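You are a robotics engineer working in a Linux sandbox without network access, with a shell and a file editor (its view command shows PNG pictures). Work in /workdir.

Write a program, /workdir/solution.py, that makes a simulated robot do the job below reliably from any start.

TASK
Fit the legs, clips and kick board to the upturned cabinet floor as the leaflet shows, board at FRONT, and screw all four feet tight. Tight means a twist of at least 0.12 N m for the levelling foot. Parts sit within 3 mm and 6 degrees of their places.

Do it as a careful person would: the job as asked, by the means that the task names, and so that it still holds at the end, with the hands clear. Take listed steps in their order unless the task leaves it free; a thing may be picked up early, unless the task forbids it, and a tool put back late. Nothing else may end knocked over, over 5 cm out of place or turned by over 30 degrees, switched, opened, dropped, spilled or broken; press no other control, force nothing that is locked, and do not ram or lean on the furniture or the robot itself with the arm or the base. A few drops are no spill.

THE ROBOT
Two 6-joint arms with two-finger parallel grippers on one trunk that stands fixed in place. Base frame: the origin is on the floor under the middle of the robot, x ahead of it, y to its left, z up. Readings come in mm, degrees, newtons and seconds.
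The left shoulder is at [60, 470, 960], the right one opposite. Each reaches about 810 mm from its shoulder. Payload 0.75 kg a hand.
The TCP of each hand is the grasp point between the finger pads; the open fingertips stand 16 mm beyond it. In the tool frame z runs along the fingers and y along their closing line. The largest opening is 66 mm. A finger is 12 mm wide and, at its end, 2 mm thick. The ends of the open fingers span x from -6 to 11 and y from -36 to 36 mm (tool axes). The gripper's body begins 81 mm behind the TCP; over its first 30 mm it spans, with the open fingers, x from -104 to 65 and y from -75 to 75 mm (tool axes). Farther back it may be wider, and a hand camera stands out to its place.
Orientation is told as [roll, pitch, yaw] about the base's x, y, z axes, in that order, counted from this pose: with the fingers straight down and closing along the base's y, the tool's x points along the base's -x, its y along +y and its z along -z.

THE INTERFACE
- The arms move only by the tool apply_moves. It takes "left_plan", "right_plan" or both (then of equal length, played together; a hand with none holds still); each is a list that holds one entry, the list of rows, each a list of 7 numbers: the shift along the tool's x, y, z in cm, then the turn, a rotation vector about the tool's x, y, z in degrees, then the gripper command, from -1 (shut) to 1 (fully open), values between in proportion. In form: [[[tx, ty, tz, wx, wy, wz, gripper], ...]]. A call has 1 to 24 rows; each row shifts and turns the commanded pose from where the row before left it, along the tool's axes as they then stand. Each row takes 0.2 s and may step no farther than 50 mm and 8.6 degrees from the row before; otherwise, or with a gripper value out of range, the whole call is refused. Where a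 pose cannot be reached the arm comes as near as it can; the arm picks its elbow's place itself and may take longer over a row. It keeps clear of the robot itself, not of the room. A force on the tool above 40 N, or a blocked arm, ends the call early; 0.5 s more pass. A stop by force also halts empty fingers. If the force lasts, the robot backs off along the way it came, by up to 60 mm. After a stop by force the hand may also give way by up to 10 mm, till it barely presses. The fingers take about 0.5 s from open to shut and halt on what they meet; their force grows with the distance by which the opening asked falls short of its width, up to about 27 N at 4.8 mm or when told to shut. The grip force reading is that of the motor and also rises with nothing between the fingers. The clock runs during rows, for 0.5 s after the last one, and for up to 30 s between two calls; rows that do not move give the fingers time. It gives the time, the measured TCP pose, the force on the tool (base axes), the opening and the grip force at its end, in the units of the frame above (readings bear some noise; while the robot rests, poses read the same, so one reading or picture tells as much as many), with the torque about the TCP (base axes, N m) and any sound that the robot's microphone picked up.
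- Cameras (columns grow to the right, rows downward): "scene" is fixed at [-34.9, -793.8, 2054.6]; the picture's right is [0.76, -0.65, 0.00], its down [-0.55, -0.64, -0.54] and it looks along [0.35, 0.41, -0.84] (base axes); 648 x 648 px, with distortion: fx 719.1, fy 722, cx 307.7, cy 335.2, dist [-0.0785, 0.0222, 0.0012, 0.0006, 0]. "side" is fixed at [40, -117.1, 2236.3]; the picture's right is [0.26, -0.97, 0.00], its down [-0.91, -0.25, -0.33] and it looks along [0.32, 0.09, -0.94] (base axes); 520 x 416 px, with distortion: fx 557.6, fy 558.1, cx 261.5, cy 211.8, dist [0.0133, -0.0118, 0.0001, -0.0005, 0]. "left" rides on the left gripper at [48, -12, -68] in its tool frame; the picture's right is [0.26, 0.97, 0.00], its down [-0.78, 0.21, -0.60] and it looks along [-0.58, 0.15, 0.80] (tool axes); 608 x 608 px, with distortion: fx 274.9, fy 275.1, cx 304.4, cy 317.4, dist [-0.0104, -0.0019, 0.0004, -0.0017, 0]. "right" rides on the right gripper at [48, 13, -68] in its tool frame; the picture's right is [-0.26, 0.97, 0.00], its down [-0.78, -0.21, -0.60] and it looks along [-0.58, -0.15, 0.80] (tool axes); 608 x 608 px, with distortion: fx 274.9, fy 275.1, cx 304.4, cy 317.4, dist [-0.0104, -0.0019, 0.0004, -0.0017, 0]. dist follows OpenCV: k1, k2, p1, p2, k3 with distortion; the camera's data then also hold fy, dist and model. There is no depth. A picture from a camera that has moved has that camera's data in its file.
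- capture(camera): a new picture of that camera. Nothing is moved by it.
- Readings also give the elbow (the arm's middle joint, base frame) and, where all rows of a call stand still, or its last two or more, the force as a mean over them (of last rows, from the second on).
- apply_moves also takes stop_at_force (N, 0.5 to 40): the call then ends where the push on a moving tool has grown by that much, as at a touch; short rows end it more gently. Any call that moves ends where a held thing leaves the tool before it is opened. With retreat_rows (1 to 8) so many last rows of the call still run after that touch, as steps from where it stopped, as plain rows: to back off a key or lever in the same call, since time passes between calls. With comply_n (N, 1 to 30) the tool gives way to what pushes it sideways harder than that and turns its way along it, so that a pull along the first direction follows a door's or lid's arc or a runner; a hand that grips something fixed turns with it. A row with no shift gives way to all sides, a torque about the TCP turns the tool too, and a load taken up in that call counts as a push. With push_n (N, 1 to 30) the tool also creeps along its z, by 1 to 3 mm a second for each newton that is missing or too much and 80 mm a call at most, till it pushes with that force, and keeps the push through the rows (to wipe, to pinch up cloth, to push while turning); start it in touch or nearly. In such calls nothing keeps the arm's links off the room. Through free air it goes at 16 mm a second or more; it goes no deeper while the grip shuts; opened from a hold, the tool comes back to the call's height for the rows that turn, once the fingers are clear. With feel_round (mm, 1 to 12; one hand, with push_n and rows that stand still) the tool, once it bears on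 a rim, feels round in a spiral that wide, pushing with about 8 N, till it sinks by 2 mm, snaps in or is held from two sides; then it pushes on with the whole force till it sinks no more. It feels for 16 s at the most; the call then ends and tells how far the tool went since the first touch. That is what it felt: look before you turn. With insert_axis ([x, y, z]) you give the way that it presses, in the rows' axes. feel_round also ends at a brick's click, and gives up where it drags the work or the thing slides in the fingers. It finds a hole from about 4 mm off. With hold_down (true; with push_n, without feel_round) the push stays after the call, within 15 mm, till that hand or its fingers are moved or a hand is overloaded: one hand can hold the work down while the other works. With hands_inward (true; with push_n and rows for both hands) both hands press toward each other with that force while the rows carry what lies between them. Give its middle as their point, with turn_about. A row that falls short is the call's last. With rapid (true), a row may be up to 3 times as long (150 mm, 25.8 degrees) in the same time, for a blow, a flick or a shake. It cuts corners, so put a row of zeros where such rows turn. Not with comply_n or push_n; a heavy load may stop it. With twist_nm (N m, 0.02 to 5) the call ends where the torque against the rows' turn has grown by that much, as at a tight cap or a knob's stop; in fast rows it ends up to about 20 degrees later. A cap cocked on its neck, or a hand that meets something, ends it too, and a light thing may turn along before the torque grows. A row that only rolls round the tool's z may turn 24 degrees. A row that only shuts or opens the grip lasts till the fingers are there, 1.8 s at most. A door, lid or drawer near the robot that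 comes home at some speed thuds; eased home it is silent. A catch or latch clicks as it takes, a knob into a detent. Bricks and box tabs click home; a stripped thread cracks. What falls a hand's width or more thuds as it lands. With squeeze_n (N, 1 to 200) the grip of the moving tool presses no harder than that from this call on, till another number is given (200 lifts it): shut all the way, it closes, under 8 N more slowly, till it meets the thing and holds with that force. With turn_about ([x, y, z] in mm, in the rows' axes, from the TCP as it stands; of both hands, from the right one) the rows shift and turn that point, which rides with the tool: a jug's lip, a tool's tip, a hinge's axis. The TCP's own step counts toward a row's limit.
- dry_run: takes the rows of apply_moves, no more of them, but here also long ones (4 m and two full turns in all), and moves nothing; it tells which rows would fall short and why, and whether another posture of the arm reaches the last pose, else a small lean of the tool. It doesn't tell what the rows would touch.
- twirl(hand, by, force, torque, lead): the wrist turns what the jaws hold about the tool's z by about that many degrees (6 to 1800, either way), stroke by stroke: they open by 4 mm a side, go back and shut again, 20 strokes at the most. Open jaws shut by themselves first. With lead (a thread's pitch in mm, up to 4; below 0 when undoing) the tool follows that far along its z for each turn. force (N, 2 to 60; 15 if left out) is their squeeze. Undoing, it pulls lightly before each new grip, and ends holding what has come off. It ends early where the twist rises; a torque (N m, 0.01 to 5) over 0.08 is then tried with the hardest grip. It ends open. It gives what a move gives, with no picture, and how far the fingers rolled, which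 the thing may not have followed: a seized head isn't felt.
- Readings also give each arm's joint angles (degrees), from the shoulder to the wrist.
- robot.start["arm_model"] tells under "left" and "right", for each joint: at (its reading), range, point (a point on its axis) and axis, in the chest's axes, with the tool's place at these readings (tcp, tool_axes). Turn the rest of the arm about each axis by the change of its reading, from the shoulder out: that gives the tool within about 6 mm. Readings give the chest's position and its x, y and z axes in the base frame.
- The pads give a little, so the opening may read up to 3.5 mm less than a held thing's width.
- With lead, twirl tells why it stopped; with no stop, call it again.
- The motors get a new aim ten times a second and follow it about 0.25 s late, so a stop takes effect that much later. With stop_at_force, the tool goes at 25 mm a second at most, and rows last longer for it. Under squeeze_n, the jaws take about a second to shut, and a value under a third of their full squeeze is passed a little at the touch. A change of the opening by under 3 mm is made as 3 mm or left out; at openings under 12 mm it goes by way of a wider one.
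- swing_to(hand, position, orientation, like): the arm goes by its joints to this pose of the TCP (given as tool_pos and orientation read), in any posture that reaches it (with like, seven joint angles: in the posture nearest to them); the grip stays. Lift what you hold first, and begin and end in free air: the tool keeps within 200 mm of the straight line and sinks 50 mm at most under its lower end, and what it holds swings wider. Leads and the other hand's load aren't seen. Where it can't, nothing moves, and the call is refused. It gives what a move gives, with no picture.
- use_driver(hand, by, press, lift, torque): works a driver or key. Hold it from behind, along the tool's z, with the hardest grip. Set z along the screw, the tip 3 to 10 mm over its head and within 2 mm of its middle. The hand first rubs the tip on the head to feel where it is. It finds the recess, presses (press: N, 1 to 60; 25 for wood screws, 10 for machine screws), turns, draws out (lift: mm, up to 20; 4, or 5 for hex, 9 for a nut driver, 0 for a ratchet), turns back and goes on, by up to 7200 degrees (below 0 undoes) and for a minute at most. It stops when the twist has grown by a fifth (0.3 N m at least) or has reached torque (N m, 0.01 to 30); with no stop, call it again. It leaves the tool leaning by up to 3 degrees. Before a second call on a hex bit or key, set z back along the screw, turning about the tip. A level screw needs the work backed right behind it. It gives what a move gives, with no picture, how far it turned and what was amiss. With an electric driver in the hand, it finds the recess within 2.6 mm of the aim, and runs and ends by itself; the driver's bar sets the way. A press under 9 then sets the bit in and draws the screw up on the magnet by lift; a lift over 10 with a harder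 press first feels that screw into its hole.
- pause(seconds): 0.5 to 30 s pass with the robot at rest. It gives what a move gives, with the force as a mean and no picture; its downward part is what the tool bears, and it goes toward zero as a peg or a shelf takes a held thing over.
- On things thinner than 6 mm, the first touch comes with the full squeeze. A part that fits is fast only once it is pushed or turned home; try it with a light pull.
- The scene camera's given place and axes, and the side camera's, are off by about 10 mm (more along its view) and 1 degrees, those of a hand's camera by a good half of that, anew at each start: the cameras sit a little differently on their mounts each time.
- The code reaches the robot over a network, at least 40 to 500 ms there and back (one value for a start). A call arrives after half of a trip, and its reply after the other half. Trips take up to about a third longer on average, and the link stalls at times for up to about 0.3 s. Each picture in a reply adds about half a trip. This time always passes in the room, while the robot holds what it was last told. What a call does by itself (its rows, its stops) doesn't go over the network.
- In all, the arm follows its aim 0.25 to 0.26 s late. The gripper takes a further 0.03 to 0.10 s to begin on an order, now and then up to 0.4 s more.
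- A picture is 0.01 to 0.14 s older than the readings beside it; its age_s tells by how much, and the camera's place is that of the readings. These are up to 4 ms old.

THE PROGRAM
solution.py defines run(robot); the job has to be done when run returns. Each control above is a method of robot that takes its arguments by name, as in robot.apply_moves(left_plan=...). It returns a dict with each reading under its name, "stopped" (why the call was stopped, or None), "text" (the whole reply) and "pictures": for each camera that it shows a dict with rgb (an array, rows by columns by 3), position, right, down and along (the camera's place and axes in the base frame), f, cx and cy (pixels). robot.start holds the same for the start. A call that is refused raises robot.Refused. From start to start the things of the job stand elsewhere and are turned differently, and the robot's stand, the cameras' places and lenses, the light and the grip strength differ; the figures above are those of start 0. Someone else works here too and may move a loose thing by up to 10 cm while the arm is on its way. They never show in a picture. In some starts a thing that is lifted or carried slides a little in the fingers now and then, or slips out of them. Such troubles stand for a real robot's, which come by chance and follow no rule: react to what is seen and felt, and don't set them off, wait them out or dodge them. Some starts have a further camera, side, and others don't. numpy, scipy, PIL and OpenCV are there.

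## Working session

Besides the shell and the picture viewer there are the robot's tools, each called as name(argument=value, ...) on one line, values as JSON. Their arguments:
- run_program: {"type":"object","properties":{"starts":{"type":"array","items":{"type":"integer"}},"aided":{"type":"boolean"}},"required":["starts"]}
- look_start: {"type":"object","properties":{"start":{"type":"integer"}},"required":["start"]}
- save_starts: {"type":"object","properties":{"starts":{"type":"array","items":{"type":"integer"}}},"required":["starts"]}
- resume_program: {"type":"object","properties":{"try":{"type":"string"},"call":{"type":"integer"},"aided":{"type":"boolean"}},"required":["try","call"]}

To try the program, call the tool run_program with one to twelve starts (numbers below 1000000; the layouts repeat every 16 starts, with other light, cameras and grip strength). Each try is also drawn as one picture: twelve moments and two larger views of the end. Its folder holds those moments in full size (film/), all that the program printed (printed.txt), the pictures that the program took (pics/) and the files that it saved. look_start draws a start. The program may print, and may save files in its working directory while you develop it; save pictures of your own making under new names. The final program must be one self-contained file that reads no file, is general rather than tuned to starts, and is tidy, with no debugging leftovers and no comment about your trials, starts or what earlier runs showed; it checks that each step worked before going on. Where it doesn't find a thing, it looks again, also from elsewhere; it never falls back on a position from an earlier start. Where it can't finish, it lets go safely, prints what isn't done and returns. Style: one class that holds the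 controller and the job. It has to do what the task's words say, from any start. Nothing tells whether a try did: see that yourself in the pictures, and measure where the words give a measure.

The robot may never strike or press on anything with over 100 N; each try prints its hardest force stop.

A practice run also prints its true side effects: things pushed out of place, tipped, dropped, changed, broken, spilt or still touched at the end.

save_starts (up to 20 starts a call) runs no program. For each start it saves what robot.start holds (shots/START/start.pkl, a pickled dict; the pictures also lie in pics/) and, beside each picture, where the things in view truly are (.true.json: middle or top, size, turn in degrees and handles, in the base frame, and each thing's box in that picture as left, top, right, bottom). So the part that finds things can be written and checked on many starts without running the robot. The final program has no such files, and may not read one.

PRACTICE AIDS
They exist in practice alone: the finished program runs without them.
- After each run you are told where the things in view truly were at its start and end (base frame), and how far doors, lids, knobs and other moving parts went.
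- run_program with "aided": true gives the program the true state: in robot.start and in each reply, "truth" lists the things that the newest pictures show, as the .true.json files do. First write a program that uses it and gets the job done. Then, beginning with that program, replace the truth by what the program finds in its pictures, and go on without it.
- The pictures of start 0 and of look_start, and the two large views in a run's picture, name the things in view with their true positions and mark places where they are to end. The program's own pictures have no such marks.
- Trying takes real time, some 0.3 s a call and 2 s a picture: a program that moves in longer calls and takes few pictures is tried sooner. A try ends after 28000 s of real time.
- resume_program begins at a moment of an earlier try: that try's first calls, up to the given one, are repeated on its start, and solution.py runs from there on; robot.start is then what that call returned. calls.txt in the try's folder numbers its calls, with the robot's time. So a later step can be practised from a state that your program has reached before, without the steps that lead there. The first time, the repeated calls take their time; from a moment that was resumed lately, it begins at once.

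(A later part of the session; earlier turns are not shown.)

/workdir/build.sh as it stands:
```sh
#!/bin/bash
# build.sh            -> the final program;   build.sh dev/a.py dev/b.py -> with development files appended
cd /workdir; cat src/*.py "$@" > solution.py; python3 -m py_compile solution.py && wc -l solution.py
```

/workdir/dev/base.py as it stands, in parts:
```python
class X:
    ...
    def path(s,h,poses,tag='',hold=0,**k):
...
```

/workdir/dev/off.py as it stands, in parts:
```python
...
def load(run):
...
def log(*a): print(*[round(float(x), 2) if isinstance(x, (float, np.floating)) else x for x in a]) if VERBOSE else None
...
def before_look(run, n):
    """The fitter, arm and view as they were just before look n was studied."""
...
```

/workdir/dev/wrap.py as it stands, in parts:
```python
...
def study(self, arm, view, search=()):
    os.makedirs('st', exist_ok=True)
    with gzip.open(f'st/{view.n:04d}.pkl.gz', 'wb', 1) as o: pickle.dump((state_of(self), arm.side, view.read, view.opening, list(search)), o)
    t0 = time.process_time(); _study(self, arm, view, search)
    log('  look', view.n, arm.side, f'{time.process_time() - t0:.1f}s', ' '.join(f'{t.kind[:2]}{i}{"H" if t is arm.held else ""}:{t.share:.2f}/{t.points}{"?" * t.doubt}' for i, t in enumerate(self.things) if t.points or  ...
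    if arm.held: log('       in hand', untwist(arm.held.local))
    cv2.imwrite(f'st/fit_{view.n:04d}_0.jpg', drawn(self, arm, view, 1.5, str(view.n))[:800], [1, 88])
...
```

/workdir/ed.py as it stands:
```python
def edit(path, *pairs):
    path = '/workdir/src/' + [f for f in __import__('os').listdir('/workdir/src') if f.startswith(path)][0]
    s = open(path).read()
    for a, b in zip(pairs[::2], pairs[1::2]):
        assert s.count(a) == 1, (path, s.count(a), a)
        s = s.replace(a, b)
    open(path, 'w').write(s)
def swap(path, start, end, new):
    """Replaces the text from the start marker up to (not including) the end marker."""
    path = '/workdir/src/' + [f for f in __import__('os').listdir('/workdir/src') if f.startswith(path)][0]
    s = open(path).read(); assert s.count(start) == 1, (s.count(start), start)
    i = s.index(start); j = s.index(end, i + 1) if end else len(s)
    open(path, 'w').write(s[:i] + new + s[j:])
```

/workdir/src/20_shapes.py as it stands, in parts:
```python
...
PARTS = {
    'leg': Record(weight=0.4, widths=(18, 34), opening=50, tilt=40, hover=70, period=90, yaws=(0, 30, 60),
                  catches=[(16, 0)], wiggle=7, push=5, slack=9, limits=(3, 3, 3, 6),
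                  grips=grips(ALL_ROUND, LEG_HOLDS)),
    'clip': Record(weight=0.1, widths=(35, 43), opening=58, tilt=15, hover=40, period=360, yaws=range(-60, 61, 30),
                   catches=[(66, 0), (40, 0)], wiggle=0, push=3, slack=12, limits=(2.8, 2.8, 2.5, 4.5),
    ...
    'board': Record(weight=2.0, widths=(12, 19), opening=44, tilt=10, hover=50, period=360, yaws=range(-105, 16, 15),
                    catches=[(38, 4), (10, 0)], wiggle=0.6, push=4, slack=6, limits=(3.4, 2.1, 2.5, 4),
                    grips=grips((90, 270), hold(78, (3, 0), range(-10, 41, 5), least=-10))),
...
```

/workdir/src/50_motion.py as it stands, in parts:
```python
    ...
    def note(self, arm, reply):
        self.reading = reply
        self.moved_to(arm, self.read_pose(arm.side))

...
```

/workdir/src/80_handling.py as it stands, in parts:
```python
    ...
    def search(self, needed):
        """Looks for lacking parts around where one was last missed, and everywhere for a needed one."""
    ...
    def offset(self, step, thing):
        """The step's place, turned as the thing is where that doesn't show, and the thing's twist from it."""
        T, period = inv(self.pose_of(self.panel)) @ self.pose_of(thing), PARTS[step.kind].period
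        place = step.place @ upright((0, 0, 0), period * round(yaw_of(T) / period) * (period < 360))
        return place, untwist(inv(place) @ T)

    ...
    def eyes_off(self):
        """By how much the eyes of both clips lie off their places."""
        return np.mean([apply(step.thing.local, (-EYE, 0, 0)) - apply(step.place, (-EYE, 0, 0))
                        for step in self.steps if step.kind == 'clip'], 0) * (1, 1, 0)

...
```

View /workdir/runs/026_start100/film.png

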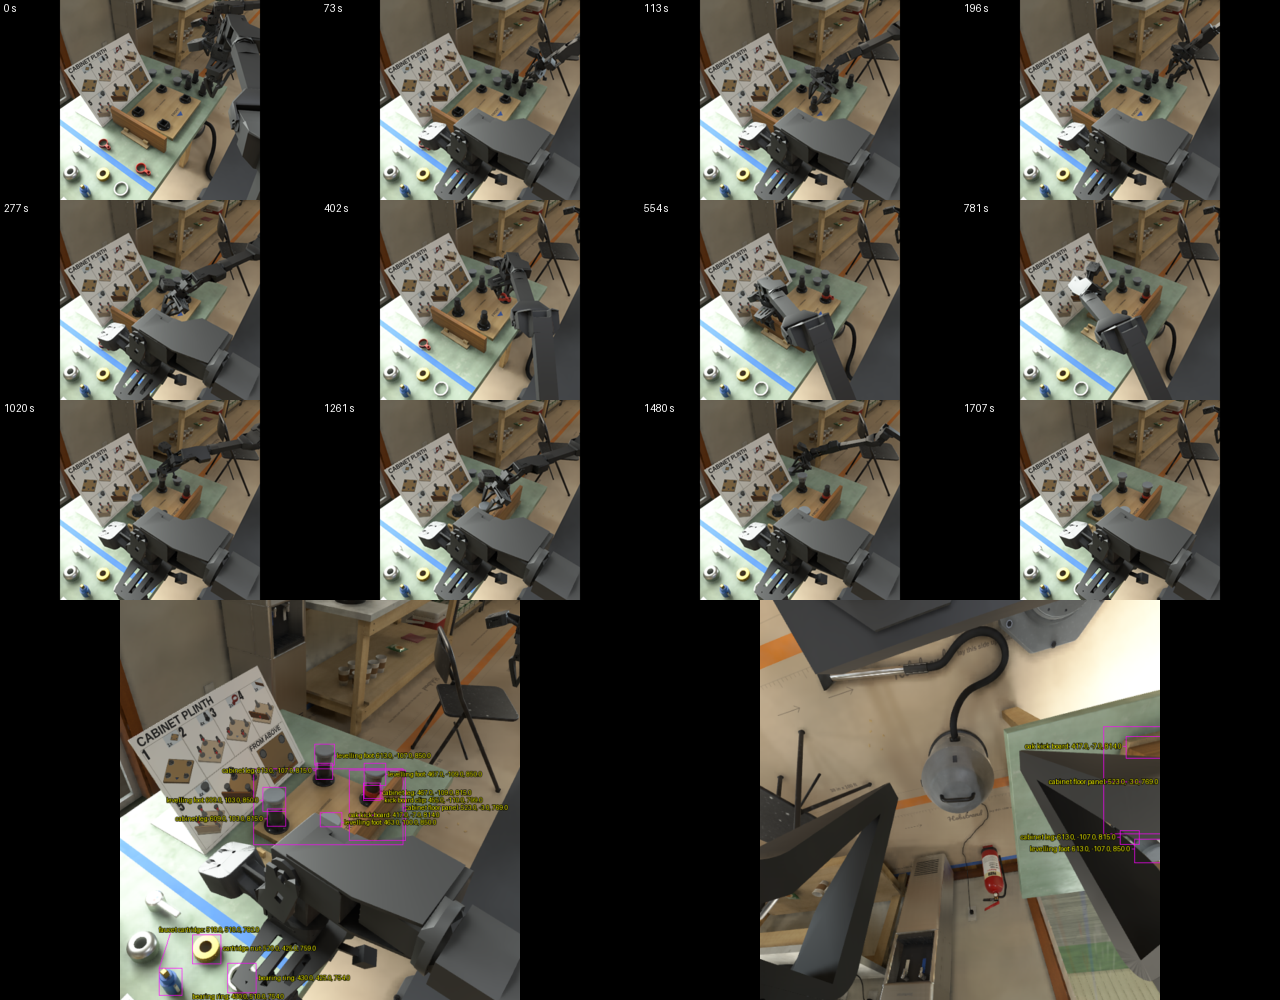

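```bash
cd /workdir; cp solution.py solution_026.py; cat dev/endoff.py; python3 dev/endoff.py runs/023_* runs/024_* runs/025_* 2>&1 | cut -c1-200
```

```text
"""True end offsets of board and clips against the frame that legs and feet give, beside the measured ones."""
exec(open('/workdir/dev/off.py').read())
for run in sys.argv[1:]:
    L = pickle.load(open(run + '/log.pkl', 'rb'))
    caps = [e['reply']['truth'] for e in L if e['name'] == 'capture' and e['reply'].get('truth')][-2:]
    T = {}
    for c in caps:
        for t in c: T[t['name'], tuple(np.round(np.array(t['centre'][:2]) / 30))] = t
    tt = true_things(T.values())
    P = [T for k, T, _ in tt if k == 'panel']
    if not P: continue
    P = P[0]; A, B = [(0, 0)], [P[:2, 3]]
    for k, T, _ in tt:
        if k in ('leg', 'foot'):
            l = (inv(P) @ T)[:2, 3]; s = min(SOCKETS.values(), key=lambda s: np.linalg.norm(l - s))
            if np.linalg.norm(l - s) < 6: A.append(s); B.append(T[:2, 3])
    A, B = np.array(A, float), np.array(B); a, b = A - A.mean(0), B - B.mean(0)
    ang = np.degrees(np.arctan2((a[:, 0] * b[:, 1] - a[:, 1] * b[:, 0]).sum(), (a * b).sum()))
    P = upright((*(B.mean(0) - rot_z(ang)[:2, :2] @ A.mean(0)), 750), ang)
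    s = ''
    for k, T, tilt in sorted(tt, key=lambda t: t[0]):
        l = inv(P) @ T
        if k == 'board': s += f' board {l[0,3]+111.75:+.1f} {l[1,3]:+.1f} t{tilt:.0f}'
        if k == 'clip': s += f' clip {wrapped(yaw_of(l)):+.1f}'
    m = [l for l in open(run + '/debug.txt') if 'offset front board' in l]
    print(run[5:], len(A), s, '| seen', m[-1].split('board')[1].split()[:4] if m else '')
023_start54 9  board -1.1 -1.5 t0 clip +2.4 clip +2.4 | seen ['[-0.21', '-1.46', '0.12', '-0.01']
023_start55 9  board +1.2 -1.2 t0 clip +2.8 clip +2.8 | seen ['[', '1.6', '-1.69', '0.07']
023_start56 7  board -73.3 +0.6 t0 clip +0.2 clip +112.2 | seen ['[', '0.93', '-0.32', '0.1']
023_start57 9  board -0.4 +1.7 t0 clip -1.4 clip -2.4 | seen ['[-0.2', '1.31', '0.37', '0.']
023_start58 9  board +1.4 +0.1 t0 clip -0.3 clip -0.3 | seen ['[', '2.01', '0.32', '0.16']
023_start59 5  board +170.1 +221.1 t0 clip +0.5 clip +167.5 | seen 
023_start60 9  board +0.6 +0.3 t0 clip -0.4 clip -1.4 | seen ['[', '1.07', '0.33', '-0.11']
023_start61 9  board -1.1 +0.3 t0 clip +0.7 clip +0.7 | seen ['[-0.24', '0.69', '0.68', '0.01']
023_start62 9  board -0.1 -0.2 t0 clip +1.0 clip +1.0 | seen ['[', '0.21', '0.09', '0.18']
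023_start63 9  board -0.6 -0.7 t0 clip +3.3 clip +1.3 | seen ['[-0.28', '-1.2', '0.34', '0.06']
023_start64 9  board +1.1 +0.3 t0 clip +0.0 clip +0.0 | seen ['[', '1.62', '-0.15', '0.37']
023_start65 9  board -0.0 -0.4 t0 clip +0.6 clip +0.6 | seen ['[', '0.59', '-0.09', '0.12']
Traceback (most recent call last):
  File "/workdir/dev/endoff.py", line 4, in <module>
    L = pickle.load(open(run + '/log.pkl', 'rb'))
                    ~~~~^^^^^^^^^^^^^^^^^^^^^^^^
FileNotFoundError: [Errno 2] No such file or directory: 'runs/024_start66/log.pkl'
```

```bash
cd /workdir && for d in runs/023_* runs/024_* runs/025_*; do echo "$d $(grep 'offset front board' $d/debug.txt | sed -E 's/.*board \[ *([-0-9.]+) +([-0-9.]+) +([-0-9.]+) +([-0-9.]+) +([-0-9.]+) +([-0-9.]+) *\].*/(\1 \2 yaw \6)/' | tr '\n' ' ')"; done
```

```text
runs/023_start54 (-0.84 -1.38 yaw 0.06) (-0.21 -1.46 yaw -0.21) 
runs/023_start55 (1.14 -1.97 yaw -0.09) (0.61 -0.21 yaw 0.05) (1.35 0.48 yaw -0.01) (0.41 -3.79 yaw 0.04) (0.48 -2.87 yaw -0.05) (1.4 -1.71 yaw -0.03) (1.6 -1.69 yaw -0.06) 
runs/023_start56 (0.07 0.38 yaw 0.18) (0.93 -0.32 yaw -0.19) 
runs/023_start57 (-1.14 1.66 yaw -0.18) (-0.2 1.31 yaw -0.42) 
runs/023_start58 (-1.07 0.4 yaw -0.07) (2.01 0.32 yaw -0.13) 
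runs/023_start59 
runs/023_start60 (-1.08 0.1 yaw 0.01) (1.07 0.33 yaw 0.16) 
runs/023_start61 (0.5 0.12 yaw -0.07) (-0.24 0.69 yaw -0.15) 
runs/023_start62 (0.23 -1.68 yaw 0.33) (2.04 -1.73 yaw 0.04) (1.71 -2.25 yaw -0.02) (0.25 0.18 yaw -0.04) (0.21 0.09 yaw -0.08) 
runs/023_start63 (-0.45 -2.48 yaw 0.08) (-0.66 -1.07 yaw -0.) (-0.28 -1.2 yaw -0.06) 
runs/023_start64 (1.48 0.36 yaw 0.13) (1.62 -0.15 yaw 0.22) 
runs/023_start65 (-1.29 -0.13 yaw -0.19) (0.59 -0.09 yaw 0.2) 
runs/024_start66 
runs/024_start67 (-1.25 -3.31 yaw -0.11) (-0.16 0.38 yaw -0.25) (1.02 0.59 yaw 0.19) 
runs/024_start68 (-1.84 -0.01 yaw 0.14) (-1.37 -0.37 yaw 0.11) 
runs/024_start69 (-1.15 -1.18 yaw -0.) (0.99 -1.07 yaw 0.41) 
runs/024_start70 
runs/024_start71 (0.4 -0.64 yaw 0.34) (1.29 -0.82 yaw 0.17) 
runs/024_start72 (-1.57 -0.87 yaw -0.13) (1.15 -0.86 yaw 0.44) 
runs/024_start73 (-0.28 -0.22 yaw 0.02) 
runs/024_start74 (-1.54 -0.75 yaw -0.09) (1.52 -0.83 yaw 0.4) 
runs/024_start75 (-1.11 -1.84 yaw 0.14) (-0.88 -1.94 yaw 0.12) 
runs/024_start78 (2.73 -2.05 yaw 0.05) (-1.23 -0.47 yaw -0.11) (0.19 -0.63 yaw -0.42) 
runs/024_start81 (-0.26 -0.19 yaw 0.06) (1.62 -0.9 yaw 0.36) 
runs/025_start66 (-0.03 0.43 yaw -0.11) (0.05 0.2 yaw 0.23) 
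runs/025_start70 (1.73 -2.61 yaw -0.08) (0.46 -0.83 yaw -0.02) (0.62 -1.11 yaw -0.25) 
runs/025_start73 (-0.52 -0.74 yaw -0.07) (0.43 -0.97 yaw 0.08) 
runs/025_start76 (-0.5 -0.95 yaw -0.19) (-0.69 -1.3 yaw -0.15) 
runs/025_start77 (0.05 -1.07 yaw -0.13) (-0.03 -1.33 yaw -0.14) 
runs/025_start79 (-0.6 -0.37 yaw -0.18) (-0.38 -0.42 yaw -0.11) 
runs/025_start80 (-0.59 -0.68 yaw 0.18) (1.55 -1.13 yaw -0.38) 
runs/025_start82 (0.7 -0.74 yaw -0.15) (0.7 -1.34 yaw -0.18) 
runs/025_start83 (0.77 -0.39 yaw -0.01) (1.4 -0.79 yaw 0.07) 
runs/025_start84 (-2. 0.69 yaw 0.07) (-0.27 0.08 yaw -0.38) 
```

```bash
cd /workdir && python3 dev/endoff.py $(ls -d runs/024_* runs/025_* | grep -v '024_start66\|024_start70') 2>&1 | cut -c1-200; for s in 101 103 105 110 100; do echo == $s; cat runs/026_start$s/printed.txt; done
```

```text
024_start67 9  board +0.2 +1.4 t0 clip -0.7 clip -1.7 | seen ['[1.02', '0.59', '0.35', '0.06']
024_start68 9  board -2.0 +0.3 t0 clip +0.4 clip +0.4 | seen ['[-1.37', '-0.37', '0.23', '0.08']
024_start69 9  board +1.0 -0.9 t0 clip +2.3 clip +1.3 | seen ['[', '0.99', '-1.07', '0.12']
024_start71 9  board +0.9 -0.5 t0 clip +1.3 clip +1.3 | seen ['[', '1.29', '-0.82', '0.22']
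024_start72 9  board +1.0 -1.0 t0 clip +2.0 clip +1.0 | seen ['[', '1.15', '-0.86', '0.25']
024_start73 5  board -1.6 +0.4 t0 clip +0.5 clip +0.5 | seen ['[-0.28', '-0.22', '0.51', '0.04']
024_start74 9  board +1.4 -0.9 t0 clip +1.0 clip +1.0 | seen ['[', '1.52', '-0.83', '0.21']
024_start75 9  board -1.7 -1.0 t0 clip +3.5 clip +4.5 | seen ['[-0.88', '-1.94', '0.09', '0.14']
024_start78 9  board -0.4 -0.0 t0 clip -0.6 clip +1.4 | seen ['[', '0.19', '-0.63', '0.25']
024_start81 9  board +0.5 -0.0 t0 clip +0.7 clip +0.7 | seen ['[', '1.62', '-0.9', '0.14']
025_start66 9  board -0.3 +0.3 t0 clip +0.0 clip -1.0 | seen ['[', '0.05', '0.2', '0.13']
025_start70 9  board -0.2 -0.7 t0 clip +0.5 clip +1.5 | seen ['[', '0.62', '-1.11', '0.17']
025_start73 9  board -0.2 -0.6 t0 clip +1.1 clip +2.1 | seen ['[', '0.43', '-0.97', '0.38']
025_start76 9  board -0.7 -0.3 t0 clip +0.5 clip +1.5 | seen ['[-0.69', '-1.3', '0.22', '0.02']
025_start77 9  board -0.6 -1.4 t0 clip +1.5 clip +2.5 | seen ['[-0.03', '-1.33', '0.43', '0.1']
025_start79 9  board -1.0 -0.4 t0 clip +0.7 clip +1.7 | seen ['[-0.38', '-0.42', '0.37', '0.15']
025_start80 9  board +1.2 -0.5 t0 clip +1.7 clip +1.7 | seen ['[', '1.55', '-1.13', '0.38']
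025_start82 9  board -0.4 -0.3 t0 clip +2.6 clip -0.4 | seen ['[', '0.7', '-1.34', '0.3']
025_start83 9  board +0.5 -0.5 t0 clip +0.1 clip +0.1 | seen ['[', '1.4', '-0.79', '0.11']
025_start84 9  board -1.4 +0.8 t0 clip +0.2 clip -0.8 | seen ['[-0.27', '0.08', '0.07', '0.18']
== 101
Setback with the front board: the front board does not sit right.
Setback with the front board: the front board does not sit right.
Setback with the rear left foot: the panel is not where it was.
Setback with the rear left foot: the panel is not where it was.
All parts are in place and all feet are tight.
== 103
Setback with the front left clip: the front left clip does not sit right.
Setback with the rear left foot: a foot is not where it was.
All parts are in place and all feet are tight.
== 105
Setback with the rear left foot: a foot is not where it was.
All parts are in place and all feet are tight.
== 110
Setback with the front left clip: the front left clip does not sit right.
All parts are in place and all feet are tight.
== 100
All parts are in place and all feet are tight.
```

```bash
cd /workdir && python3 - <<'E'
import json,glob
for p in glob.glob('shots/0/pics/*scene*.true.json'):
    d=json.load(open(p)); print([k for k in d])
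    for t in d['things']: print({k:v for k,v in t.items() if k!='box'})
E
```

```text
['time_s', 'things']
{'name': 'cabinet floor panel', 'centre': [559.0, -24.0, 769.0], 'size': [290.0, 260.0, 38.0], 'yaw': -92.0, 'tilt': 0, 'foot_top_z': [750.0, 788.0]}
{'name': 'cabinet leg', 'centre': [375.0, -182.0, 793.0], 'size': [44.0, 43.0, 86.0], 'yaw': -89.0, 'tilt': 0, 'foot_top_z': [750.0, 836.0]}
{'name': 'cabinet leg', 'centre': [414.0, -253.0, 793.0], 'size': [44.0, 43.0, 86.0], 'yaw': -71.0, 'tilt': 0, 'foot_top_z': [750.0, 836.0]}
{'name': 'cabinet leg', 'centre': [506.0, -218.0, 793.0], 'size': [44.0, 43.0, 86.0], 'yaw': -86.0, 'tilt': 0, 'foot_top_z': [750.0, 836.0]}
{'name': 'cabinet leg', 'centre': [500.0, -291.0, 793.0], 'size': [44.0, 43.0, 86.0], 'yaw': -103.0, 'tilt': 0, 'foot_top_z': [750.0, 836.0]}
{'name': 'kick board clip', 'centre': [498.0, 341.0, 757.0], 'size': [40.0, 63.0, 14.0], 'yaw': -118.0, 'tilt': 0, 'foot_top_z': [750.0, 764.0]}
{'name': 'kick board clip', 'centre': [617.0, 315.0, 757.0], 'size': [40.0, 63.0, 14.0], 'yaw': -62.0, 'tilt': 0, 'foot_top_z': [750.0, 764.0]}
{'name': 'oak kick board', 'centre': [499.0, 194.0, 804.0], 'size': [290.0, 30.0, 92.0], 'yaw': 165.0, 'tilt': 0, 'foot_top_z': [758.0, 850.0]}
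{'name': 'levelling foot', 'centre': [588.0, -225.0, 768.0], 'size': [52.0, 51.0, 36.0], 'yaw': -110.0, 'tilt': 0, 'foot_top_z': [750.0, 786.0]}
{'name': 'levelling foot', 'centre': [593.0, -304.0, 768.0], 'size': [52.0, 51.0, 36.0], 'yaw': -95.0, 'tilt': 0, 'foot_top_z': [750.0, 786.0]}
{'name': 'levelling foot', 'centre': [694.0, -227.0, 768.0], 'size': [52.0, 51.0, 36.0], 'yaw': -84.0, 'tilt': 0, 'foot_top_z': [750.0, 786.0]}
{'name': 'levelling foot', 'centre': [702.0, -318.0, 768.0], 'size': [52.0, 51.0, 36.0], 'yaw': -82.0, 'tilt': 0, 'foot_top_z': [750.0, 786.0]}
{'name': 'board rest', 'centre': [501.0, 201.0, 763.0], 'size': [150.0, 64.0, 26.0], 'yaw': 165.0, 'tilt': 0, 'foot_top_z': [750.0, 776.0]}
```

```bash
cd /workdir && cat > /tmp/t.py <<'E'
exec(open('/workdir/dev/off.py').read())
import re
for run in sorted(glob.glob('runs/02[45]_*')):
    if not os.path.exists(run+'/log.pkl'): continue
    lines=open(run+'/debug.txt').read().split('\n'); L=pickle.load(open(run+'/log.pkl','rb'))
    try: i=next(k for k,l in enumerate(lines) if 'offset front board' in l)
    except StopIteration: continue
    seen=np.array(lines[i].split('board')[1].replace('[',' ').replace(']',' ').split()[:2],float)
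    j=max(k for k in range(i) if 'look' in lines[k] and re.search(r'bo\d+H',lines[k])); n=int(lines[j][1:lines[j].index(']')])
    f,arm,view=before_look(run,n); f.surveyed=True; f.study(arm,view)
    step=[s for s in f.steps if s.kind=='board'][0]
    out=[]
    m=n+1
    while L[m]['name']!='capture' and L[m]['reply'][arm.side+'_width']<30:
        f.note(arm,L[m]['reply']); out.append(f.offset(step,arm.held)[1][:3].round(1).tolist()); m+=1
    print(run[5:],arm.side,'eyes',f.eyes_off()[:2],out[-3:],'seen',seen,flush=True)
E
python3 /tmp/t.py
```

```text
024_start67 left eyes [ 0.34 -0.4 ] [[0.3, -0.4, -0.4], [0.3, -0.2, -0.3], [-0.0, 0.1, -0.1]] seen [-1.25 -3.31]
024_start68 left eyes [0.49 0.14] [[0.4, 1.3, -0.4], [0.2, 1.2, -0.4], [0.2, 1.2, -0.2]] seen [-1.84 -0.01]
024_start69 left eyes [ 0.4 -0.3] [[-0.3, 1.3, 1.9], [-0.5, 0.1, -0.2], [-0.7, -0.0, -0.1]] seen [-1.15 -1.18]
024_start71 right eyes [-0.02 -0.25] [[-0.3, 0.2, 0.2], [-0.1, -0.0, -0.6], [0.8, 0.8, -0.1]] seen [ 0.4  -0.64]
024_start72 left eyes [0.32 0.03] [[-0.2, -0.3, 0.3], [-0.9, 0.7, -0.0], [-1.0, 0.9, -0.0]] seen [-1.57 -0.87]
024_start73 right eyes [ 0.3  -0.07] [[-0.3, -0.4, -0.0], [-0.5, -0.5, 0.1], [-1.0, -0.4, 0.1]] seen [-0.28 -0.22]
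024_start74 left eyes [ 0.04 -0.33] [[-0.9, 0.8, -0.5], [-0.7, 0.7, -0.5], [-0.5, 0.1, -0.4]] seen [-1.54 -0.75]
024_start75 left eyes [ 0.24 -0.01] [[-0.1, 0.1, -0.8], [-0.2, 0.2, -0.8], [-0.6, -0.0, -0.2]] seen [-1.11 -1.84]
024_start78 right eyes [ 0.32 -0.73] [[2.1, 0.2, -0.9], [1.6, -0.6, -0.7], [1.9, -0.9, -0.5]] seen [ 2.73 -2.05]
024_start81 left eyes [ 0.09 -0.06] [[-0.8, -0.9, 0.1], [-0.3, -0.3, -0.1], [-0.3, -0.1, 0.0]] seen [-0.26 -0.19]
025_start66 left eyes [0.06 0.22] [[-2.0, 1.7, -1.1], [-1.9, 0.9, -1.3], [-2.0, 1.1, -1.0]] seen [-0.03  0.43]
025_start70 left eyes [-0.19 -0.61] [[-0.3, 0.0, 0.0], [-0.2, -0.3, 0.0], [2.2, -3.2, 4.6]] seen [ 1.73 -2.61]
025_start73 left eyes [0.38 0.12] [[-0.0, 0.1, -0.2], [-0.1, 0.4, 0.1], [-0.4, 0.4, 0.2]] seen [-0.52 -0.74]
025_start76 left eyes [ 0.57 -0.06] [[0.6, 0.5, -0.3], [0.4, 0.4, -0.4], [0.3, 0.7, -0.1]] seen [-0.5  -0.95]
025_start77 left eyes [ 0.19 -0.1 ] [[-0.5, -0.8, -0.4], [-0.5, -0.2, -0.1], [0.4, -1.4, 3.2]] seen [ 0.05 -1.07]
025_start79 left eyes [0.41 1.4 ] [[0.8, 1.4, 0.2], [0.7, 0.9, 0.5], [0.5, 0.8, 0.8]] seen [-0.6  -0.37]
025_start80 right eyes [0.22 0.14] [[0.2, 0.2, 0.0], [-0.1, -0.8, 0.1], [-0.2, -0.9, 0.2]] seen [-0.59 -0.68]
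025_start82 left eyes [ 0.12 -0.19] [[-0.5, -1.7, 0.3], [0.1, -0.3, 0.3], [0.3, 0.3, 0.7]] seen [ 0.7  -0.74]
025_start83 left eyes [-0.34 -0.  ] [[0.6, 0.6, 0.5], [0.7, 0.2, 0.4], [0.9, 0.1, 0.5]] seen [ 0.77 -0.39]
025_start84 left eyes [ 0.2  -0.17] [[0.1, 0.2, -1.2], [-1.2, 2.0, -0.9], [-1.1, 1.9, -0.7]] seen [-2.    0.69]
```

```bash
cd /workdir && cat > /tmp/e.py <<'E'
from ed import *
edit('20', "limits=(3.4, 2.1, 2.5, 4)", "limits=(3.4, 1.6, 2.5, 4)")
E
PYTHONPATH=/workdir python3 /tmp/e.py
cat > dev/strict.py <<'E'

# ---- development: a stricter limit for the board, to exercise its re-seating
PARTS['board'].limits = (3.4, 0.8, 2.5, 4)
E
./build.sh dev/rec.py dev/wrap.py dev/strict.py; df -h /workdir | tail -1; du -sh runs
```

```text
2152 solution.py
/dev/vda        252G   13G   69G  15% /
10G	runs
```

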